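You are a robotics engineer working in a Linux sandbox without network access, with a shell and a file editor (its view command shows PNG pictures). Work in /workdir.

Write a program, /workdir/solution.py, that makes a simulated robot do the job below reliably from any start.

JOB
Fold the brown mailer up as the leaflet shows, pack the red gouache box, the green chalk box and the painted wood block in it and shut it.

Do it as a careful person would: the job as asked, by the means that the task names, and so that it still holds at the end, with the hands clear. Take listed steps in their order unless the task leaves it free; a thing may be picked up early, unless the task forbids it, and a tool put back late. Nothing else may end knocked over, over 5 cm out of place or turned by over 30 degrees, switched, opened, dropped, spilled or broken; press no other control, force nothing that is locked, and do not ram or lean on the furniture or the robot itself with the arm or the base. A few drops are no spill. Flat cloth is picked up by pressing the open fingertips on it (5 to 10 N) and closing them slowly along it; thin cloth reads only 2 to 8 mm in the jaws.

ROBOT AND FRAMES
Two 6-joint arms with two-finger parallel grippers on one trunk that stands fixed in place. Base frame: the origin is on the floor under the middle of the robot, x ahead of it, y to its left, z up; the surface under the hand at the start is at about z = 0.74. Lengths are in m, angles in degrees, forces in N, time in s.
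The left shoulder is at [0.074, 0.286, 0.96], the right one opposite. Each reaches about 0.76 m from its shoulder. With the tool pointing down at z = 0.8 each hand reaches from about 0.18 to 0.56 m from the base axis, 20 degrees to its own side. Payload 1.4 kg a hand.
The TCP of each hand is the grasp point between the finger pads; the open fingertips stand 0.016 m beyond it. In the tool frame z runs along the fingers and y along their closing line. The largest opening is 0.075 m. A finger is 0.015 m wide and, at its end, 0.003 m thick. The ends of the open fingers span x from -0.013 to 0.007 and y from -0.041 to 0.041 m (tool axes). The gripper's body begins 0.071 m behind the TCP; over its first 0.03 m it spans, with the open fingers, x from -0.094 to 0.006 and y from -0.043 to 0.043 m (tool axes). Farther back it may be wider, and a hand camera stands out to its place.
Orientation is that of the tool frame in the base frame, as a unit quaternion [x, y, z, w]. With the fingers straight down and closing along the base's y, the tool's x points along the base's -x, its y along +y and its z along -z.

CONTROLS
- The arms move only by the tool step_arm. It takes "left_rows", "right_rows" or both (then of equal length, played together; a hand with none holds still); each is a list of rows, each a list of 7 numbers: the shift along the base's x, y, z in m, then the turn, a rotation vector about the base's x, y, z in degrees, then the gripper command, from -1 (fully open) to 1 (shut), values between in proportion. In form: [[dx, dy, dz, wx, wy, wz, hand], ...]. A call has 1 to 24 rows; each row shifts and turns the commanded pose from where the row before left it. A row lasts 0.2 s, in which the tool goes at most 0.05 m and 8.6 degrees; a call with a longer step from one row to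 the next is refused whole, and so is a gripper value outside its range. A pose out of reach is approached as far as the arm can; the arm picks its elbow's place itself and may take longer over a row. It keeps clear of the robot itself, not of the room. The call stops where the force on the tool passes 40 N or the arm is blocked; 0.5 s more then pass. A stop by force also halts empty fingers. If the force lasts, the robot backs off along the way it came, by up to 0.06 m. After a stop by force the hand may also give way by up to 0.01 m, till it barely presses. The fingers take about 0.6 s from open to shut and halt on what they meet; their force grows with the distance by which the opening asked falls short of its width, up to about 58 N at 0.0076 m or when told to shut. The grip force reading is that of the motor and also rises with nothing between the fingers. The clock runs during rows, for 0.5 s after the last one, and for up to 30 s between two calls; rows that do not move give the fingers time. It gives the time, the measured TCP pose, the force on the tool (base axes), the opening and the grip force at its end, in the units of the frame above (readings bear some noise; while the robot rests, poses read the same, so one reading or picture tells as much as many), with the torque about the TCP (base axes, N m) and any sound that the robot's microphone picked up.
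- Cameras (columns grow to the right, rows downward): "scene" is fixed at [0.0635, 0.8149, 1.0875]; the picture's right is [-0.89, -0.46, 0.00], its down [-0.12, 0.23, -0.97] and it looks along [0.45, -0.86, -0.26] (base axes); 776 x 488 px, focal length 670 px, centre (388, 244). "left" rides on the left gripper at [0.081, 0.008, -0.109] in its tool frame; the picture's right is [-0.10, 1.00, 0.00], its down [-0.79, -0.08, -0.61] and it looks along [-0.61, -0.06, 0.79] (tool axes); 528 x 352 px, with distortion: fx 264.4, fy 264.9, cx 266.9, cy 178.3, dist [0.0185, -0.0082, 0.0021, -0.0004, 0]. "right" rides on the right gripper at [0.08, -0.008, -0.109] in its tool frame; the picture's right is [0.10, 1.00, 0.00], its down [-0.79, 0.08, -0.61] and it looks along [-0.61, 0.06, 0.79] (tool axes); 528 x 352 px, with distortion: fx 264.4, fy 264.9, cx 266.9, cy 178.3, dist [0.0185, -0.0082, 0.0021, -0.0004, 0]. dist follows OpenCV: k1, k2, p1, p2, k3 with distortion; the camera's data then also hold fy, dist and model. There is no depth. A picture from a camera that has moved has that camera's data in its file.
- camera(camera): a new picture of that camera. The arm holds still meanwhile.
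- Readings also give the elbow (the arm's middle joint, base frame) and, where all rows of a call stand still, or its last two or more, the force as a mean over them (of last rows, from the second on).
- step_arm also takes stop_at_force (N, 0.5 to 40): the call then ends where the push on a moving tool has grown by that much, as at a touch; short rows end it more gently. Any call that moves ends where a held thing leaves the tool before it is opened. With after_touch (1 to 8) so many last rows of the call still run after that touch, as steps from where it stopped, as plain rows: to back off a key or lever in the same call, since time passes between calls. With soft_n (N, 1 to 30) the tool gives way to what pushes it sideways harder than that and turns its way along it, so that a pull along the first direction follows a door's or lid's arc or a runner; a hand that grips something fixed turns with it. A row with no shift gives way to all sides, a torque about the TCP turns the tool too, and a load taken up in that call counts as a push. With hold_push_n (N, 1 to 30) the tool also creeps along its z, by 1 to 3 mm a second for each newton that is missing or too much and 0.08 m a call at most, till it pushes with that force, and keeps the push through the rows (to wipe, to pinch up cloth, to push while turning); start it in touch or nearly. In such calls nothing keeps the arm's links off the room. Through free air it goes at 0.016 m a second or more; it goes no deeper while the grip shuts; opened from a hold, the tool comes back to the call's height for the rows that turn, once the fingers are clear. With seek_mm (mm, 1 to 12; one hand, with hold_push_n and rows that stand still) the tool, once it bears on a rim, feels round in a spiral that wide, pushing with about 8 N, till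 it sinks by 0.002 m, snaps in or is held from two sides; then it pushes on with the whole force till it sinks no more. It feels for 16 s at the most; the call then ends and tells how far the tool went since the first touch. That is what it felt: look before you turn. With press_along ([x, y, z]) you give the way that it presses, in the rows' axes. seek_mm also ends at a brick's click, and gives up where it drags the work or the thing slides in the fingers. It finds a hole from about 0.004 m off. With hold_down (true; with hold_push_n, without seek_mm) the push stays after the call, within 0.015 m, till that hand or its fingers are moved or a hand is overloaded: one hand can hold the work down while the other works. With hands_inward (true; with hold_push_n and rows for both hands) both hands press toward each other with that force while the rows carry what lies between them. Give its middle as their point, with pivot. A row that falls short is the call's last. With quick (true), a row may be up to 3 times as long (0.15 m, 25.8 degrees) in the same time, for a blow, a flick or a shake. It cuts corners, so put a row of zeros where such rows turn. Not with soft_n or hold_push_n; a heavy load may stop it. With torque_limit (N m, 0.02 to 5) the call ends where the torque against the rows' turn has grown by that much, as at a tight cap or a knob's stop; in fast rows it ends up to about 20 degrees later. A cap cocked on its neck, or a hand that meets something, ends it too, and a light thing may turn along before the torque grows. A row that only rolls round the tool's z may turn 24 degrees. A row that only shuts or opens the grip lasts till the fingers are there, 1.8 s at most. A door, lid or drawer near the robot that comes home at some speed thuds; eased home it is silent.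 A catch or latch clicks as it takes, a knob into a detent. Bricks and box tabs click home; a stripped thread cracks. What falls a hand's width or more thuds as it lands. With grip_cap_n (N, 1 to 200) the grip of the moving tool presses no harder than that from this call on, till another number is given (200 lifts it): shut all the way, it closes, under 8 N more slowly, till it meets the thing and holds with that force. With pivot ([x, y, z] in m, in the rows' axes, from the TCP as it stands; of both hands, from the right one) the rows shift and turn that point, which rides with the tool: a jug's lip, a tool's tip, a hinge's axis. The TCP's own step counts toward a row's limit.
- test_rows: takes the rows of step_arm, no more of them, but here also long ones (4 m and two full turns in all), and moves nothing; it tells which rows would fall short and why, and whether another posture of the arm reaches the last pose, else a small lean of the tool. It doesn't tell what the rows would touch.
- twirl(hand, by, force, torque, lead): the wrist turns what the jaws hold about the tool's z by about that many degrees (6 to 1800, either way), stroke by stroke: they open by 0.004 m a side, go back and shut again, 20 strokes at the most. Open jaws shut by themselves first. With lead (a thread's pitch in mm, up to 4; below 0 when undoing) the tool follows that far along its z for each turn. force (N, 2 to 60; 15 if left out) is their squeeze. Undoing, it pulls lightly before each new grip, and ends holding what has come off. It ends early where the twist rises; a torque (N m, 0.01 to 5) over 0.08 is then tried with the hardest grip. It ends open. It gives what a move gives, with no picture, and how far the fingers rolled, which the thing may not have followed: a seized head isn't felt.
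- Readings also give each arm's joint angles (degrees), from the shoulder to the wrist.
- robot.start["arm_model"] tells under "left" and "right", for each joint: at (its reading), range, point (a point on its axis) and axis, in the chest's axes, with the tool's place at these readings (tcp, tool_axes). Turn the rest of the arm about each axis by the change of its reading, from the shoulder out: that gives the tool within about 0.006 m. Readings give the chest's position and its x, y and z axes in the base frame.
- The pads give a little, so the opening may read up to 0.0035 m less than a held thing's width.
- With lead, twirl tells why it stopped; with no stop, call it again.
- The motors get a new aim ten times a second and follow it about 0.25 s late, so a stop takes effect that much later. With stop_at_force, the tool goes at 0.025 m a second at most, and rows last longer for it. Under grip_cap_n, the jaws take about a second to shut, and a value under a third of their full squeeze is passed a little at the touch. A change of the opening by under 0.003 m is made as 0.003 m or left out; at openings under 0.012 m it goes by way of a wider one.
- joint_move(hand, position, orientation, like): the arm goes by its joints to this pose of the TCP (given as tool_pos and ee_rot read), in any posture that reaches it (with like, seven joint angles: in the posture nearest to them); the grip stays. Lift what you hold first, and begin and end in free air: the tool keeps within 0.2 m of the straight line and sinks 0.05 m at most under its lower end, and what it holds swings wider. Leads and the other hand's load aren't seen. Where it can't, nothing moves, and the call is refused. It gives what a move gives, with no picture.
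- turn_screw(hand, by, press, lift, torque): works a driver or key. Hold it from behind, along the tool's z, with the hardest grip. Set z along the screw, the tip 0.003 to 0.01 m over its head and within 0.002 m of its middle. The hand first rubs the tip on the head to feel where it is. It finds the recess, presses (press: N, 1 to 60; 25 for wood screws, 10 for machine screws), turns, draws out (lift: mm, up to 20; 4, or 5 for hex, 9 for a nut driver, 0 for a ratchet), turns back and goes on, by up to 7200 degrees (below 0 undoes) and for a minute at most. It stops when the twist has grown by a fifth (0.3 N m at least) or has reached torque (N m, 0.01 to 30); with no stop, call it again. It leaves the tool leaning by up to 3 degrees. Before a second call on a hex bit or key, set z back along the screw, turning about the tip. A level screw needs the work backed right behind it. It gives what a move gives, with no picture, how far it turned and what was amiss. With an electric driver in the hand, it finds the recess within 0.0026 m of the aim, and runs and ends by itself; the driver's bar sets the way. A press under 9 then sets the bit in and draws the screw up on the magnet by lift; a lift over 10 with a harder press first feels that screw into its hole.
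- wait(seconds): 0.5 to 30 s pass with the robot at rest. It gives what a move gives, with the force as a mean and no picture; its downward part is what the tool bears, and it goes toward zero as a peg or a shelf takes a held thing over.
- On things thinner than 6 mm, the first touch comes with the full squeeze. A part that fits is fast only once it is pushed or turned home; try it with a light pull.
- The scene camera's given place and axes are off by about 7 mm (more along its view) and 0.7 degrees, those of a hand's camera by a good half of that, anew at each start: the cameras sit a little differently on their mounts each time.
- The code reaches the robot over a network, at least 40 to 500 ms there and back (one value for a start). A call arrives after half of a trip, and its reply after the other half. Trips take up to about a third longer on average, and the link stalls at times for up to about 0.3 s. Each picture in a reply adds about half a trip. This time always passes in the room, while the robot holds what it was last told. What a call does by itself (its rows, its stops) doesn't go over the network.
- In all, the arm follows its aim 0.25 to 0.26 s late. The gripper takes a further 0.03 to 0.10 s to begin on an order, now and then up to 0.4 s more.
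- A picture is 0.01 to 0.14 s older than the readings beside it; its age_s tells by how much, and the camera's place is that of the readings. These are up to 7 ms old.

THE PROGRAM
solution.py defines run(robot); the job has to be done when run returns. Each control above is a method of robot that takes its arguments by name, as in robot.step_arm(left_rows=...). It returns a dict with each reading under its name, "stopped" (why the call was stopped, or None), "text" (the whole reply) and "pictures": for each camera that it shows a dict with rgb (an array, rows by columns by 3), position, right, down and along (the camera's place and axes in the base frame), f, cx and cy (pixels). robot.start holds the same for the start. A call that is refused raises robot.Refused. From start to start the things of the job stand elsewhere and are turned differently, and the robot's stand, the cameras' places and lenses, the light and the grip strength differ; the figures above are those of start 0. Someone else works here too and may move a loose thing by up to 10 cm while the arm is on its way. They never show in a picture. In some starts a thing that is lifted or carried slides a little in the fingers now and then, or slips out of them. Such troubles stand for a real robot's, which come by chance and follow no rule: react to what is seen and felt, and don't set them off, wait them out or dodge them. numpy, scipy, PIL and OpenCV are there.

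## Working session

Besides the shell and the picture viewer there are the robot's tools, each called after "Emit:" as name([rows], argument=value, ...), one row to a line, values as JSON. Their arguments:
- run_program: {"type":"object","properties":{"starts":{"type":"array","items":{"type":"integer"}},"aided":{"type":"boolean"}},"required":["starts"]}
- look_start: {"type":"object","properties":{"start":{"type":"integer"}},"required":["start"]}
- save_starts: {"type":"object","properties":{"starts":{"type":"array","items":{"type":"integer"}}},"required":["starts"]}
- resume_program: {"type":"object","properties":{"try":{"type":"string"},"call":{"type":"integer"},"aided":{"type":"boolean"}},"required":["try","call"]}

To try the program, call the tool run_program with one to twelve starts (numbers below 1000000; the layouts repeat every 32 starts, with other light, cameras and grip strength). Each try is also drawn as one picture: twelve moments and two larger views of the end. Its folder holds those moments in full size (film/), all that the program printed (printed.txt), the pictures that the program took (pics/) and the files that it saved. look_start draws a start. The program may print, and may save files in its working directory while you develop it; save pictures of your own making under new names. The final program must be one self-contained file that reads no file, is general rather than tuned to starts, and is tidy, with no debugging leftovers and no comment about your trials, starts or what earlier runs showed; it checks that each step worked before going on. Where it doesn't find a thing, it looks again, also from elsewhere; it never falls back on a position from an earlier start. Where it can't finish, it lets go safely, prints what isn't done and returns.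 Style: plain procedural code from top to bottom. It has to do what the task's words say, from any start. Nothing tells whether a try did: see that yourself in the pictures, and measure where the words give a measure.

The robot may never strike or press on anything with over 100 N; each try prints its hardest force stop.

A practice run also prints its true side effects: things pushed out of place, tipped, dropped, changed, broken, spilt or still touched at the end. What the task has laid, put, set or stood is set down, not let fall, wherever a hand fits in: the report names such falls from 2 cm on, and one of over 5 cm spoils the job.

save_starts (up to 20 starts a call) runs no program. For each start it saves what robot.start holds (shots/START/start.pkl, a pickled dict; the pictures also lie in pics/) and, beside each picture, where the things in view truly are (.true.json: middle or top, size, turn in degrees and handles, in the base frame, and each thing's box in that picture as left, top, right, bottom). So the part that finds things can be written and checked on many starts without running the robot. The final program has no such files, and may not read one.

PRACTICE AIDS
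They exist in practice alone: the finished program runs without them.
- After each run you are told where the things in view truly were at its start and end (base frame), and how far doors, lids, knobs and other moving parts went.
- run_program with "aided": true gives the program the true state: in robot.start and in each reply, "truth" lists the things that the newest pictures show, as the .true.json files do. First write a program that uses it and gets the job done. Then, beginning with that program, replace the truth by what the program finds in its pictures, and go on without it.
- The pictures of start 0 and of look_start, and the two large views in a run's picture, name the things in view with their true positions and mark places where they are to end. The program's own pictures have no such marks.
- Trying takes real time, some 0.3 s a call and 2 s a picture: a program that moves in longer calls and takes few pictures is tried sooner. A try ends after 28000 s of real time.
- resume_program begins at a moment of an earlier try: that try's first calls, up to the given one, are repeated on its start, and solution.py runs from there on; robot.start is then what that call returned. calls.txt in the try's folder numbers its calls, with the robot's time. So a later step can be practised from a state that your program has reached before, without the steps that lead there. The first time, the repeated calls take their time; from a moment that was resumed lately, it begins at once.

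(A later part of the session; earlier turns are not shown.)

```bash
cd /workdir; cat motion.py
```

```text
import itertools
import re
import numpy as np
from scipy.spatial.transform import Rotation

HANDS = {1: 'left', -1: 'right'}       # a hand is named by the sign of y on its side
TABLE = 740.0
FINGER_TIP = 16.0
OPEN = 75.0
LIMITS = np.array([[-148, 173], [-88, 118], [2, 175], [-88, 88], [2, 178], [-118, 118.0]])
STIFFNESS = np.array([80, 80, 80, 10, 10, 10.0])
FRICTION_LAG = np.array([0.42, 0, 1.12, 1.45, 1.25, 1.1])       # degrees; the shoulder's grows with the arm's reach
FLANGE = np.array([[0, 0, 1.0], [0, 1, 0], [-1, 0, 0]])
PALM = np.array([6, 0, -87.0])
DOWN = np.diag([-1.0, 1, -1])
state = {}


def note(tag, hand=None): pass


class Trouble(Exception):
    pass


def sin(angle):
    return np.sin(np.radians(angle))


def cos(angle):
    return np.cos(np.radians(angle))


def rot_x(angle):
    c, s = cos(angle), sin(angle)
    return np.array([[1, 0, 0], [0, c, -s], [0, s, c]])


def rot_y(angle):
    c, s = cos(angle), sin(angle)
    return np.array([[c, 0, s], [0, 1, 0], [-s, 0, c]])


def rot_z(angle):
    c, s = cos(angle), sin(angle)
    return np.array([[c, -s, 0], [s, c, 0], [0, 0, 1]])


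def turn_vector(rot):
    return Rotation.from_matrix(rot).as_rotvec(degrees=True)


def turn_matrix(vector):
    return Rotation.from_rotvec(vector, degrees=True).as_matrix()


def wrap(angle, period=360):
    return (angle + period / 2) % period - period / 2


def forward(hand, q):
    rot = rot_z(-hand * q[0])
    pos = np.array([60, 300 * hand, 960.0]) + rot @ [20, 0, 0]
    rot = rot @ rot_y(q[1])
    pos = pos + rot @ [0, 0, 264]
    rot = rot @ rot_y(q[2] - 90)
    pos = pos + rot @ [245, 0, 60]
    rot = rot @ rot_y(q[3])
    pos = pos + rot @ [74, 0, 0]
    rot = rot @ rot_z(hand * (q[4] - 90)) @ rot_x(-hand * q[5])
    return pos + rot @ [166.3, 0, -44], rot @ FLANGE


def room_in_joints(q):
    return min((q - LIMITS[:, 0]).min(), (LIMITS[:, 1] - q).min())


def inverse(hand, pos, rot):
    wrist = pos - 166.3 * rot[:, 2] - 44 * rot[:, 0] - [60, 300 * hand, 960]
    azimuth = np.degrees(np.arctan2(wrist[1], wrist[0]))
    m = rot_z(-azimuth) @ rot @ FLANGE.T
    pitch, yaw, roll = np.degrees([np.arctan2(-m[2, 0], m[0, 0]), np.arcsin(m[1, 0]), np.arctan2(-m[1, 2], m[1, 1])])
    out, up = np.hypot(wrist[0], wrist[1]) - 20 - 74 * cos(pitch), wrist[2] + 74 * sin(pitch)
    span, forearm = np.hypot(out, up), np.hypot(245, 60)
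    rise = np.arctan2(up, out) + np.arccos(min(1, (264 ** 2 + span ** 2 - forearm ** 2) / (528 * span)))
    dip = np.degrees(np.arctan2(60, 245) - np.arctan2(up - 264 * np.sin(rise), out - 264 * np.cos(rise)))
    rise = np.degrees(rise)
    q = np.array([-hand * azimuth, 90 - rise, dip + rise, pitch - dip, 90 + hand * yaw, -hand * roll])
    return q, min(room_in_joints(q), 264 + forearm - span)


def tip_of(hand, q):
    pos, rot = forward(hand, q)
    return pos + FINGER_TIP * rot[:, 2], rot


def reading(hand, name):
    return np.array(state['reply'][HANDS[hand] + '_' + name])


def read_pose(hand):
    return 1000 * reading(hand, 'tool_pos'), Rotation.from_quat(reading(hand, 'ee_rot')).as_matrix()


def read_joints(hand):
    return inverse(hand, *read_pose(hand))[0]


def true_tip(hand, q):
    at, rot = tip_of(hand, q + state[hand]['offsets'])
    return at + state[hand]['shift'], rot


def read_tip(hand):
    return true_tip(hand, read_joints(hand))


def read_gap(hand):
    return 1000 * float(reading(hand, 'finger_gap'))


def start_from_readings(hand):
    arm = state[hand]
    at, rot = read_tip(hand)
    gap = arm['aim']['gap'] if 'aim' in arm else read_gap(hand)
    arm.update(command=(*read_pose(hand), gap), joints=read_joints(hand), heading=np.zeros(6))
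    arm['aim'] = dict(at=at, rot=rot, gap=gap, push=np.zeros(3), contact=np.zeros(3))


def path(hand, keys):
    points = [state[hand]['aim']]
    for key in keys:
        first = points[-1]
        last = {name: np.asarray(key.get(name, first[name]), float) for name in first}
        turn = turn_vector(last['rot'] @ first['rot'].T)
        rows = int(np.ceil(max(np.linalg.norm(last['at'] - first['at']) / key.get('step', 35), np.linalg.norm(turn) / 7,
                               abs(last['gap'] - first['gap']) / 25, key.get('rows', 1))))
        for t in np.arange(1, rows + 1) / rows:
            point = {name: first[name] + t * (last[name] - first[name]) for name in ('at', 'gap', 'push', 'contact')}
            points.append(dict(point, rot=turn_matrix(t * turn) @ first['rot']))
    return points[1:]


def joints_for(hand, at, rot):
    """Joint angles that put the fingertips at a place. Where a joint's range ends, the tool is tilted a little."""
    outward = (at - [60, 300 * hand, 0]) * [1, 1, 0]
    outward /= np.linalg.norm(outward)
    for axis, tilt in itertools.product([np.cross(outward, [0, 0, 1]), np.array([0, 0, 1]), outward], sorted(range(-15, 16), key=abs)):
        tilted = turn_matrix(tilt * axis) @ rot
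        q, margin = inverse(hand, at - FINGER_TIP * tilted[:, 2], tilted)
        margin = min(margin, room_in_joints(q - state[hand]['offsets']) - 2)
        if margin > 0:
            state['margin'] = min(state.get('margin', 99), margin - abs(tilt))
            return q
    raise Trouble('a place is out of reach of the %s arm' % HANDS[hand])


def command_for(hand, point):
    arm = state[hand]
    q = joints_for(hand, point['at'] - arm['shift'], point['rot'])
    contacts = np.array([at + rot @ point['contact'] for at, rot in (tip_of(hand, q + 0.01 * axis) for axis in np.eye(7, 6))])
    levers = (contacts[:6] - contacts[6]) / np.radians(0.01) / 1000
    q = q - arm['offsets']
    arm['heading'] = np.clip(arm['heading'] + (q - arm['joints']) / 0.25, -1, 1)
    arm['joints'], arm['aim'] = q, point
    reach = np.linalg.norm((point['at'] - 126 * point['rot'][:, 2])[:2] - [60, 300 * hand])
    lead = (FRICTION_LAG + [0, (reach - 50) / 210, 0, 0, 0, 0]) * arm['heading'] + np.degrees(levers @ point['push'] / STIFFNESS)
    return forward(hand, np.clip(q + lead, *(LIMITS + [0.3, -0.3]).T))


def step_between(first, last):
    return np.r_[(last[0] - first[0]) / 1000, turn_vector(last[1] @ first[1].T), np.clip(1 - 2 * last[2] / OPEN, -1, 1)]


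def in_reach(hand, *points):
    """Asks the robot whether the hand keeps clear of its body through these places, even if it comes a little nearer."""
    arm = state[hand]
    try:
        joints = [joints_for(hand, point['at'] - arm['shift'] - [8, 0, 0], point['rot']) - arm['offsets'] for point in points]
        poses = [arm['command']] + [(*forward(hand, q), OPEN) for q in joints]
        rows = [step_between(*pair).tolist() for pair in zip(poses, poses[1:])]
        return 'fall short' not in state['robot'].test_rows(**{HANDS[hand] + '_rows': rows})['text']
    except (Trouble, state['robot'].Refused):
        return False


def rows_through(poses):
    """Rows that take each hand through its commanded poses, and for each row the number of the pose that it heads for."""
    rows, targets = {hand: [] for hand in poses}, []
    for i in range(1, max(map(len, poses.values()))):
        steps = {hand: step_between(own[min(i - 1, len(own) - 1)], own[min(i, len(own) - 1)]) for hand, own in poses.items()}
        parts = int(max(max(np.linalg.norm(step[:3]) / 0.049, np.linalg.norm(step[3:6]) / 8.5) for step in steps.values())) + 1
        targets += [i] * parts
        for hand, step in steps.items():
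            rows[hand] += [np.r_[step[:6] / parts, step[6]].tolist()] * parts
    return rows, targets


def play(poses, options):
    """Gives the number of the pose at which the robot stopped, or None."""
    rows, targets = rows_through(poses)
    for first in range(0, len(targets), 24):
        reply = state['robot'].step_arm(**{HANDS[hand] + '_rows': rows[hand][first:first + 24] for hand in rows}, **options)
        state['reply'] = reply
        state['clicks'] = state.get('clicks', 0) + reply['text'].count('click')
        if reply['stopped'] or 'out of reach' in reply['text']:
            row = re.search(r'row (\d+)', reply['text'])
            return targets[first + (int(row[1]) - 1 if row else 0)]


def between(first, last, count):
    turn = turn_vector(last[1] @ first[1].T)
    return [(first[0] + t * (last[0] - first[0]), turn_matrix(t * turn) @ first[1], last[2]) for t in np.linspace(0, 1, count + 1)]


def move_both(keys, **options):
    """A cap on the grip slows the fingers, so it is lifted unless they hold something.
    After a stop the robot takes its measured poses as commanded ones, so both hands go on from there."""
    if not any(state[hand]['aim']['gap'] == 0 and read_gap(hand) > 1.5 for hand in keys):
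        options.setdefault('grip_cap_n', 200)
    poses = {hand: [state[hand]['command']] + [(*command_for(hand, point), point['gap']) for point in path(hand, keys[hand])] for hand in keys}
    for hand in keys:
        state[hand]['command'] = poses[hand][-1]
    for attempt in range(4):
        stop = play(poses, options)
        if stop is None:
            return
        reason = state['reply']['text'].split('\n')[-1] if state['reply']['stopped'] else 'out of reach'
        note('STOP ' + reason[:70])
        state['adrift'] = True
        if not state['reply']['stopped'] or (attempt and 'left the tool' not in reason):
            break
        rest = {hand: poses.get(hand, [])[stop:] or [state[hand]['command']] for hand in HANDS}
        poses = {hand: between(read_pose(hand), rest[hand][0], 4) + rest[hand][1:] for hand in HANDS}
    for hand in HANDS:
        start_from_readings(hand)
    raise Trouble('a move was cut short: ' + reason)


def regain_command():
    """After a stop the commanded poses are known only roughly. In free air, a move by the joints sets them anew."""
    if state.pop('adrift', False):
        for hand in HANDS:
            pos, rot, _ = state[hand]['command']
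            try:
                state['reply'] = state['robot'].joint_move(hand=HANDS[hand], position=(pos / 1000).tolist(), orientation=Rotation.from_matrix(rot).as_quat().tolist(),
                                                           like=reading(hand, 'joint angles').tolist())
            except state['robot'].Refused:
                state['adrift'] = True
            note('regain', hand)


def move(hand, *keys, **options):
    move_both({hand: keys}, **options)


def shut(hand, force):
    move(hand, dict(gap=0), dict(rows=3), grip_cap_n=force)


def pause(seconds):
    state['reply'] = state['robot'].wait(seconds=seconds)
```

```bash
cd /workdir; sed -n 1,480p steps.py
```

```text
from vision import *

BOX_PLACE = np.array([386.0, 0, -90])
PACKING_PITCH = 33
EAR_FOLDED = 68
TUCK_STOP = 113       # the tuck's angle at which it meets the folded wings


def place(hand, ahead, out, up):
    """Point given from the middle of the base panel: away from the robot, towards the hand's side, above the table."""
    x, y, yaw = state['box']
    return np.array([x, y, TABLE]) + rot_z(wrap(yaw, 90)) @ [ahead, hand * out, up]


def tool_axes(hand, lean, pitch=0, spin=0):
    """The body leans out to the hand's side by lean and back to the robot by pitch; spin turns the camera inwards."""
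    return rot_x(-hand * lean) @ rot_y(-pitch) @ rot_z(hand * spin) @ DOWN


def key(hand, ahead, out, up, lean, pitch=0, spin=0, gap=0, finger=0, push=(0, 0, 0), contact=(0, 0, 0), tilt=0, **pace):
    """finger 1: the point is the tip of the outer finger, -1: of the inner one. push: ahead, out, up. tilt turns the tool as the lid turns in shutting."""
    rot = rot_z(wrap(state['box'][2], 90)) @ rot_y(-tilt) @ tool_axes(hand, lean, pitch, spin)
    at = place(hand, ahead, out, up) - finger * hand * max(gap, 0) / 2 * rot[:, 1]
    return dict(at=at, rot=rot, gap=gap, push=place(hand, *push) - place(hand, 0, 0, 0), contact=contact, **pace)


def rise(hand, up=150):
    at = state[hand]['aim']['at']
    return [dict(push=np.zeros(3), at=at + [0, 0, 6]), dict(at=[at[0], at[1], max(TABLE + up, at[2] + 6)])]


def let_go(hand, gap=40, back=70):
    aim = state[hand]['aim']
    return [dict(gap=gap, push=np.zeros(3), rows=3), dict(at=aim['at'] - back * aim['rot'][:, 2])]


def aside(hand):
    return key(hand, -35, 200, 120, 20, 25)


def resting(hand):
    return dict(at=[350, 310 * hand, TABLE + 200], rot=tool_axes(hand, 10, 15))


def withdraw():
    """Lets go of whatever is held and takes both hands up and out of the way."""
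    for hand in HANDS:
        state[hand]['aim']['gap'] = read_gap(hand)
        for keys in (lambda: let_go(hand, min(read_gap(hand) + 16, OPEN)), lambda: rise(hand, 255 if hand * read_tip(hand)[0][1] < 100 else 130),
                     lambda: [resting(hand)]):
            try:
                move(hand, *keys())
            except Trouble as trouble:
                print(trouble)
    regain_command()


def need(fact, what):
    if not fact:
        raise Trouble(what)


def pinching(hand, layers):
    return abs(read_gap(hand) - CARD * layers) < 2.2


def look_with_both(x, y, out, up, lean, pitch, spin, gap=OPEN):
    move_both({hand: [dict(at=[x, y + hand * out, TABLE + up], rot=tool_axes(hand, lean, pitch, spin), gap=gap, push=np.zeros(3))] for hand in HANDS})
    return [take_picture(hand) for hand in HANDS]


def survey():
    """Finds the blank and calibrates both arms on its outline."""
    best = {hand: (0, None, None) for hand in HANDS}
    for view in [(340, 40, 190, 200, 0, 0, -50), (380, 40, 260, 190, 0, 0, -85), (310, 40, 150, 200, 0, 0, 0)]:
        for picture in look_with_both(*view):
            score, pose = search_blank(picture)
            if score > best[picture['hand']][0]:
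                best[picture['hand']] = score, picture, pose
        if min(score for score, *_ in best.values()) > 0.5:
            break
    need(min(score for score, *_ in best.values()) > 0.35, 'the flat mailer was not found')
    views = [best[hand][1:] for hand in HANDS]
    pose = views[0][1]
    middle = pose[:2] + rot_z(pose[2])[:2, 1] * 60
    x, y = np.clip(middle[0], 370, 420), np.clip(middle[1], -30, 90)
    for ahead, *view in [(-30, 120, 130, 35, 0, 0, 40), (20, 150, 130, 10, -5, -70, 0), (-40, 110, 110, 15, 15, -25, 20),
                         (10, 110, 110, 45, -10, 20, 60), (-30, 110, 60, 40, 5, -10, 0), (30, 170, 70, 5, 20, -80, 0),
                         (20, 130, 170, 20, 10, -45, 75), (-20, 190, 60, 0, 0, -20, 30), (-10, 150, 90, 15, -5, -40, 0)]:
        views += [(picture, None) for picture in look_with_both(x + ahead, y, *view)]
    pose, arms, agreeing = calibrate(views, pose)
    note('agree %s' % np.array(agreeing))
    need(np.percentile(agreeing, 30) > 20, 'the pictures of the flat mailer do not agree')
    for hand, arm in arms.items():
        state[hand].update(arm)
        state[hand]['aim']['at'], state[hand]['aim']['rot'] = true_tip(hand, state[hand]['joints'])
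    state.update(box=pose, folds={}, items={}, packed=set(), table=table_seen([picture for picture, _ in views]))
    note('survey')
    return True


def find_items(items, views=1):
    """Looks over both sides of the table, from one place after the other, until these items are found."""
    best = {item: (0.6, None) for item in items}
    for count, view in enumerate([(300, 0, 340, 200, 0, 0, 0), (390, 0, 250, 200, 0, 0, 65), (420, 0, 400, 170, 0, 0, -70), (300, 0, 220, 170, 0, 10, -15)], 1):
        pictures = look_with_both(*view)
        state['table'] |= table_seen(pictures)
        for item in items:
            for picture in pictures:
                score, pose = search_item(item, picture, [430, 320 * picture['hand']], 310)
                if score > best[item][0]:
                    best[item] = score, fit_item(item, picture, pose)[0]
        if count >= views and min(score for score, _ in best.values()) > 0.7:
            break
    for item, (_, pose) in best.items():
        need(pose is not None, 'the %s was not found' % item)
        state['items'][item] = pose
    state['found'] = best


def grip_axes(heading, pitch):
    return rot_z(heading) @ rot_y(-pitch) @ DOWN


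def over_item(pose, heading, pitch, up, gap, back=0, **pace):
    return dict(at=[pose[0] - back * cos(heading), pose[1] - back * sin(heading), TABLE + up], rot=grip_axes(heading, pitch), gap=gap, push=np.zeros(3), **pace)


def room_at_item(hand, pose, heading, pitch):
    """The least room that the arm has in reaching down to an item: in its joints, beside the robot's platform and beside the standing box."""
    room, sizes = [], np.array([45, 45, 45, 25, 25])
    for point in over_item(pose, heading, pitch, 7, 0), over_item(pose, heading, pitch, 55, 0, 20):
        parts = point['at'] + np.array([(89, 0, -136), (-44, 0, -182), (-90, 0, -80), (-90, 55, -70), (-90, -55, -70)]) @ point['rot'].T
        room += [inverse(hand, point['at'] - FINGER_TIP * point['rot'][:, 2], point['rot'])[1] - 8,
                 (np.hypot(np.maximum(parts[:, 0] - 150, 0), np.maximum(parts[:, 2] - 893, 0)) - sizes).min()]
        if state['folds']:
            room.append((np.linalg.norm(np.maximum(abs(parts[:, :2] - state['box'][:2]) - [62, 145], 0), axis=1) - sizes).min() + 5)
    return min(room)


def other_items(item):
    return {other: pose for other, pose in state['items'].items() if other != item and other not in state['packed']}


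def room_for_fingers(item, heading):
    """The least distance of the open fingertips from the other items on the table."""
    tips = state['items'][item][:2] + np.outer([1, -1], rot_z(heading)[:2, 1]) * (OPEN / 2 + 2)
    return min([(abs((tips - pose[:2]) @ rot_z(pose[2])[:2, :2]) - np.divide(ITEMS[other][:2], 2)).max(1).min()
                for other, pose in other_items(item).items()], default=OPEN)


def open_table(hand, pose):
    return np.clip(pose[0], 360, 520), hand * np.clip(hand * pose[1], 330, 420)


def way_to_item(hand, pose, heading, pitch):
    return [over_item(open_table(hand, pose), heading / 2, 15, 110, OPEN), over_item(pose, heading, pitch, 55, OPEN, 20)]


def grip_for(hand, item):
    """Heading and pitch for taking an item by its long sides, with the pitch for packing if there is room. None if no grip fits."""
    pose = state['items'][item]
    if room_for_fingers(item, pose[2]) < 7:
        return None
    grips = [(pitch, room_at_item(hand, pose, heading, pitch), heading) for pitch in range(PACKING_PITCH, -30, -6) for heading in wrap(pose[2] + np.array([0, 180]))]
    for pitch, room, heading in sorted(grips, reverse=True):
        if room > 0 and in_reach(hand, *way_to_item(hand, pose, heading, pitch), over_item(pose, heading, pitch, 7, OPEN)):
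            return heading, pitch


def distance_from(mask):
    return MAP_CELL * cv2.distanceTransform(np.uint8(mask == 0), cv2.DIST_L2, 3)


def distance_to(pose):
    return np.linalg.norm(map_points()[..., :2] - pose[:2], axis=2)


def free_spot(hand, item, pitch):
    """A place beside the work at which the item can be set down with this pitch, and taken again for packing."""
    room = distance_from(state['work area'] | ~state['table'])
    for pose in other_items(item).values():
        room = np.minimum(room, distance_to(pose) - 45)
    points = map_points()[::3, ::3].reshape(-1, 3)
    merit = 6 * np.minimum(room[::3, ::3].ravel(), 65) - np.linalg.norm(points[:, :2] - [400, 370 * hand], axis=1)
    for spot in points[np.argsort(-merit)[:1500]] * [1, 1, 0]:
        if min(room_at_item(hand, spot, 0, tilt) for tilt in (pitch, PACKING_PITCH)) > 4 and in_reach(hand, *way_to_item(hand, spot, 0, PACKING_PITCH)):
            return spot
    return np.array([400, 370 * hand, 0])


def slide_item(hand, item):
    """Where no grip fits, the shut fingertips press on the item and slide it towards a free place."""
    pose, top = state['items'][item], TABLE + ITEMS[item][2]
    way = (free_spot(hand, item, PACKING_PITCH) - pose)[:2]
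    way /= np.linalg.norm(way) + 1
    waiting = over_item(open_table(hand, pose), 0, 15, 110, 0)
    touch = lambda rot, along, up, push=(0, 0, 0), **pace: dict(at=np.r_[pose[:2] + along * way, top + up], rot=rot, push=push, **pace)
    for pitch, spin in itertools.product((10, -10, 30, -25, 50, -40), (0, 45, -45, 85, -85)):
        rot = tool_axes(hand, 0, pitch, spin)
        if in_reach(hand, waiting, touch(rot, 60, 45), touch(rot, 8, 30), touch(rot, 8, -12), touch(rot, 80, -12)):
            move(hand, *rise(hand, 55), waiting, touch(rot, 60, 45), touch(rot, 8, 30), touch(rot, 8, 10, rows=3), touch(rot, 8, 0, step=3), touch(rot, 8, 0, (0, 0, -6), rows=3),
                 touch(rot, 20, 0, (*2.5 * way, -6), step=4), touch(rot, 80, 0, (*2.5 * way, -6), step=8), touch(rot, 80, 0, rows=4), touch(rot, 80, 45), waiting)
            note('slid', hand)
            return
    raise Trouble('the %s is out of reach' % item)


def holding(hand, item):
    return abs(read_gap(hand) - ITEMS[item][1] + 1) < 5


def pick_up(item):
    """Looks at the item from just above until it lies where the hand expects it, then takes it a little off the table."""
    for _ in range(8):
        pose = state['items'][item]
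        hand = 1 if pose[1] > 0 else -1
        move(-hand, *rise(-hand, 130), resting(-hand))
        grip = grip_for(hand, item)
        if not grip:
            slide_item(hand, item)
            find_items([item])
            continue
        heading, pitch = grip
        move(hand, *rise(hand, 55), *way_to_item(hand, pose, heading, pitch), dict(rows=2))
        picture = take_picture(hand)
        score, seen = search_item(item, picture, pose, 130)
        if score < 0.6:
            note('lost %.2f' % score)
            move(hand, way_to_item(hand, pose, heading, pitch)[0])
            find_items([item])
            continue
        state['items'][item] = seen = fit_item(item, picture, seen)[0]
        note('hover', hand); state['hovered'](item, score, picture, grip)
        if np.hypot(*(seen - pose)[:2]) > 15 or abs(wrap(seen[2] - heading, 180)) > 8:
            continue
        heading += wrap(seen[2] - heading, 180)
        over = lambda *height_and_gap, **pace: over_item(seen, heading, pitch, *height_and_gap, **pace)
        move(hand, over(28, OPEN, rows=3), over(7, OPEN, step=4), over(7, OPEN, rows=2), over(7, 0), dict(rows=6), grip_cap_n=12)
        note('grasp', hand)
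        if holding(hand, item):
            move(hand, over(35, 0, rows=3), over_item(open_table(hand, pose), heading / 2, pitch, 35, 0, step=25))
            if holding(hand, item):
                return hand, pitch
        note('missed', hand)
        move(hand, dict(gap=OPEN))
    raise Trouble('the %s could not be picked up' % item)


def put_aside(item, hand, pitch):
    """Sets the item down on a free place beside the work, lying so that it can be taken for packing."""
    spot = free_spot(hand, item, pitch)
    move(hand, over_item(spot, 0, pitch, 35, 0, step=25))
    carried = holding(hand, item)
    move(hand, over_item(spot, 0, pitch, 16, 0, rows=2), over_item(spot, 0, pitch, 5, 0, step=3), dict(rows=2), dict(gap=OPEN), over_item(spot, 0, pitch, 120, OPEN))
    note('parked', hand)
    state['items'][item] = spot
    if not carried:
        find_items([item])
    return carried


def blank_route():
    """Poses that take the blank crosswise, with the lid before one hand and the front wall before the other."""
    pose, hand, far = state['box'], state['lid_hand'], state['far']
    change = np.r_[[np.clip(far - 245, 355, 400), 20 - 70 * hand] - pose[:2], wrap(90 - 90 * hand - pose[2])]
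    poses = pose + np.outer(np.linspace(0, 1, 4 + int(max(abs(change[2]) / 3, np.hypot(*change[:2]) / 8))), change)
    corners = np.vstack(CORNERS)[:, :2]
    for later in poses[1:]:
        later[0] -= max(0, on_blank(later, corners)[:, 0].max() - max(far, on_blank(pose, corners)[:, 0].max()))
    return poses


def mark_work_area():
    """Finds how far the table is free, and what part of it the folding needs."""
    x, y, _ = np.moveaxis(map_points(), -1, 0)
    state['edge'] = x[cv2.erode(np.uint8(state['table']), np.ones((7, 15))).sum(1) > 20].min() - 3 * MAP_CELL
    state['table'] |= (footprint(state['box']) > 0) | (np.min([distance_to(pose) for pose in state['items'].values()], 0) < 70)
    state['table'] = cv2.morphologyEx(np.uint8(state['table']), cv2.MORPH_CLOSE, np.ones((13, 13))) * (x > state['edge']) > 0
    state['far'] = x[~state['table'] & (x > 560) & (abs(y - 20) < 170)].min(initial=800) - 15
    state['lid_hand'] = 1 if cos(state['box'][2]) > 0 else -1
    state['work area'] = sum(footprint(pose) for pose in blank_route()) + (distance_to(BOX_PLACE) < 245) + ((abs(x - 385) < 80) & (abs(y) < 285)) > 0
    state['surveyed']()


def clear_work_area(margin=55):
    find_items(ITEMS, views=2)
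    if 'work area' not in state:
        mark_work_area()
    room = distance_from(state['work area'])
    return all([put_aside(item, *pick_up(item)) for item in ITEMS if room[distance_to(state['items'][item]) < MAP_CELL].min(initial=margin) < margin])


def look_at_blank(guess):
    middle = guess[:2] + rot_z(guess[2])[:2, 1] * 60
    pictures = look_with_both(np.clip(middle[0] - 50, 310, 400), np.clip(middle[1], -30, 90), 130, 190, 5, 0, -20, 0)
    pose, _, agreeing = fit_mailer(pictures, guess, {}, reaches=(30, 20, 12, 6, 3), doubt=(40, 40, 15))
    if agreeing < 150:
        pose, _, agreeing = fit_mailer(pictures, max(map(search_blank, pictures), key=lambda match: match[0])[1], {})
    need(agreeing > 100, 'the flat mailer was lost from sight')
    state['box'] = pose
    note('seen %d' % agreeing)


def on_blank(pose, points):
    return np.asarray(points) @ rot_z(pose[2])[:2, :2].T + pose[:2]


def drag_blank(poses):
    """Two fingertips press on the blank, far apart, and take it through these poses."""
    spots = np.array([(side * u, v) for side in (1, -1) for u, v in [(113, -90), (113, 90), (108, 185), (125, 0), (200, 0)]])
    tracks = np.array([on_blank(pose, spots) for pose in poses])
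    apart = tracks[:, :, None] - tracks[:, None]
    cost = {hand: (np.maximum(max(240, state['edge'] + 20) - tracks[..., 0], 0) + np.maximum(np.hypot(tracks[..., 0] - 60, tracks[..., 1] - 300 * hand) - 510, 0)).max(0)
            for hand in HANDS}
    merit = np.minimum(apart[..., 1].min(0), 260) - 4 * (cost[1][:, None] + cost[-1])
    chosen = dict(zip(HANDS, np.unravel_index(merit.argmax(), merit.shape)))

    def touch(hand, i, up, force=0, pull=(0, 0), **pace):
        x, y = tracks[i, chosen[hand]]
        rot = tool_axes(hand, np.clip(22 - hand * y / 12, 0, 25), np.clip((x - 330) / 8, 0, 25), np.clip(x - 340, -70, 0))
        return dict(at=[x, y, TABLE + up], rot=rot, gap=0, push=[*pull, -force], **pace)

    def pulling(hand, i):
        way = tracks[i, chosen[hand]] - tracks[i - 1, chosen[hand]]
        return touch(hand, i, CARD, 8, 3.5 * way / (np.linalg.norm(way) + 0.3) + extra[hand])

    move_both({hand: [touch(hand, 0, 70), touch(hand, 0, 25), touch(hand, 0, 12, rows=2), touch(hand, 0, CARD, step=3), touch(hand, 0, CARD, 8, rows=3)] for hand in HANDS})
    extra = {hand: np.zeros(2) for hand in HANDS}
    for part in np.array_split(np.arange(1, len(poses)), 3) + [[-1, -1]]:
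        move_both({hand: [pulling(hand, i) for i in part] for hand in HANDS})
        for hand in HANDS:
            extra[hand] = np.clip(extra[hand] + 0.12 * (state[hand]['aim']['at'] - read_tip(hand)[0])[:2], -3, 3)
    note('drag', 2)
    move_both({hand: [touch(hand, -1, CARD, 3, rows=2), touch(hand, -1, 10), touch(hand, -1, 70)] for hand in HANDS})
    state['box'] = poses[-1]


def turn_blank():
    for _ in range(6):
        look_at_blank(state['box'])
        poses = blank_route()
        turn, shift = abs(poses[-1, 2] - poses[0, 2]), np.hypot(*(poses[-1] - poses[0])[:2])
        if turn < 4 and shift < 15:
            return True
        drag_blank(poses[:int(np.ceil(len(poses) / np.ceil(max(turn / 50, shift / 130))))])


def look_at_box(loose, views, farther={}):
    """Finds the mailer anew and gives the angles of the loose creases. A hand may stand farther out than the view says."""
    pictures, fits = [], []
    for ahead, out, *view in views:
        move_both({hand: [key(hand, ahead, out + farther.get(hand, 0), *view)] for hand in HANDS})
        pictures += [take_picture(hand) for hand in HANDS]
    regain_command()
    for shift in [(0, 0, 0)] + [(80 * cos(angle), 80 * sin(angle), 0) for angle in range(0, 360, 45)]:
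        pose = search_mailer(pictures, state['box'] + shift, state['folds'], [])[0] if any(shift) else state['box']
        fits.append(fit_mailer(pictures, *search_mailer(pictures, pose, state['folds'], loose), dict.fromkeys(loose, 8)))
        if fits[-1][2] > 75 * len(pictures):
            break
    pose, folds, _ = max(fits, key=lambda fit: fit[2])
    for name in loose:
        folds[name] = search_crease(pictures, pose, folds, name)
    pose, folds, agreeing = fit_mailer(pictures, pose, folds, dict.fromkeys(loose, 2), reaches=(6, 3))
    pose, folds = state['looked'](pictures, loose, pose, folds, agreeing, len(fits))
    need(agreeing > 30 * len(pictures), 'the mailer was lost from sight')
    state.update(box=pose, folds=folds)
    return [folds[name] for name in loose]


def at_front_wall(hand, up, gap, **pace):
    return key(hand, -56.5, 45 + (up - 48) / 2, up, 35, 0, -90, gap, **pace)


def grip_front_wall(hand):
    move(hand, at_front_wall(hand, 125, 44), at_front_wall(hand, 48, 44, step=15), at_front_wall(hand, 48, 10, rows=4))
    shut(hand, 25)
    note('front', hand)
    need(pinching(hand, 1), 'the fingers missed the front wall')


def release_front_wall(hand):
    move(hand, at_front_wall(hand, 48, 40, rows=4), at_front_wall(hand, 125, 40), key(hand, -50, 200, 170, 30, 0, -85))


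def way_to_place():
    change = BOX_PLACE - state['box']
    return np.r_[change[:2], wrap(change[2])]


def check_box(loose, views=((-15, 150, 175, 3, 0, -85, OPEN), (-70, 150, 170, 10, 15, -50))):
    """Looks at the standing box. If it has strayed from where both arms reach it well, takes it back there."""
    angles = look_at_box(loose, views)
    first, change = state['box'], way_to_place()
    if (np.hypot(*change[:2]) < 13 and abs(change[2]) < 5) or state['folds'].get('lid', 0) > 22:
        return angles
    hand, keys = 1 if first[1] > 0 else -1, []
    grip_front_wall(hand)
    for t in np.linspace(0, 1, 6 + int(np.linalg.norm(change) / 8))[1:]:
        state['box'] = first + t * change
        keys.append(at_front_wall(hand, 48, 0))
    move(hand, *keys, dict(rows=2))
    release_front_wall(hand)
    note('centred', hand)
    return look_at_box(loose, views)


def hold(hand, ahead, out, lean, pitch=0, spin=0, force=15, over=110):
    k = lambda up, **more: key(hand, ahead, out, up, lean, pitch, spin, **more)
    return [k(over), k(25), k(12, rows=2), k(CARD, step=3), k(CARD, push=(0, 0, -force), rows=3)]


def trailing(hand):
    """How far the fingertips are from their aim: ahead, out, up."""
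    return (read_tip(hand)[0] - state[hand]['aim']['at']) @ rot_z(wrap(state['box'][2], 90)) * [1, hand, 1]


def lift_edge(hand, ahead, hinge, length, pitch=0, top=68):
    """Presses a finger's pad against the edge of a flat flap and takes it up, so that it stays off the table. If the edge slips off, takes it anew."""
    edge = hinge + length
    k = lambda out, up, lean=10, **more: key(hand, ahead, out, up + 6 * sin(pitch), lean, pitch, gap=60, finger=1, **more)

    def arc(a, force=12, **pace):
        return k(hinge + length * cos(a), length * sin(a) + floor, 10 - min(a, 26), push=(0, -force * cos(a), -force * sin(a) / 2), **pace)

    for down in (10, 11, 12):
        move(hand, k(edge + 16, 45), k(edge + 16, 20), k(edge + 16, 7, rows=2), k(edge + 16, 0, step=3), k(edge + 16, 0, push=(0, 0, -down), rows=4),
             k(edge, 0, push=(0, -6, -down), step=3), k(edge, 0, push=(0, -12, 1 - down), rows=4))
        note('press', hand)
        at_edge, floor = trailing(hand)[1] > -16, min(trailing(hand)[2], 0)
        if at_edge:
            move(hand, arc(1, rows=6), arc(14, rows=8), arc(28, rows=4))
        if trailing(hand)[1] > -20:
            move(hand, *[arc(a, np.interp(a, [28, 60], [12, 8])) for a in range(32, top + 1, 4)])
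        note('top', hand)
        slipped = at_edge and trailing(hand)[1] < -7.5
        move(hand, dict(push=np.zeros(3), rows=3), k(edge + 16, 50, rows=4))
        if not slipped:
            return


def settle(hand):
    """Leans harder by as much as the fingertips trail their aim."""
    aim = state[hand]['aim']
    move(hand, dict(push=aim['push'] + np.clip((aim['at'] - read_tip(hand)[0]) * [0.3, 0.3, 0.5], -4, 4), rows=2))


def look_at_walls():
    return look_at_box(['front', 'back'], [(-70, 190, 190, 15, 15, -50)], {state['lid_hand']: 100})


def start_front_wall():
    """Lifts the front wall's edge off the table, so that a finger can get under it later."""
    hand = state['lid_hand']
    if 'front' in state['folds'] and look_at_walls()[0] > 12:
        return True
    state['folds']['front'] = 25
    move_both({hand: hold(hand, 10, 10, 42, force=20), -hand: [key(-hand, 25, 150, 120, 8, gap=60)]})
    lift_edge(-hand, 25, 56.5, 68.5)
    move(hand, *rise(hand, 60))


def on_wall(hand, angle, lean, reach=52, **more):
    """Shut fingertips on the outside of the front or back wall as it stands at this angle."""
    return key(hand, 20, 56.5 + reach * cos(angle) + 3 * sin(angle), 1.5 + reach * sin(angle) - 3 * cos(angle), lean, **more)


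def overfold_wall(hand, first, leans):
    """Folds a wall far past upright, as it springs back by about two fifths."""
    lean = lambda angle: np.interp(angle, [40, 95], leans)
    move(hand, *[on_wall(hand, a, lean(a), push=np.interp(a, [30, 140], [0, 4]) * np.array([0, -sin(a), cos(a)])) for a in np.linspace(first, 142, 13)])
    pause(5)
    note('dwelt', hand)
    move(hand, *[on_wall(hand, a, leans[1]) for a in np.linspace(142, 70, 8)[1:]])


def pull_lid_up(hand):
    """Takes the tuck and pulls the lid and the back wall up with it, so that they stay off the table."""
    def holding_tuck(back, slope, gap=0, beyond=0, pull=2, **pace):
        out, up = 56.5 + 178.8 * cos(back) + (44 + beyond) * cos(slope), 1.5 + 178.8 * sin(back) + (44 + beyond) * sin(slope)
```

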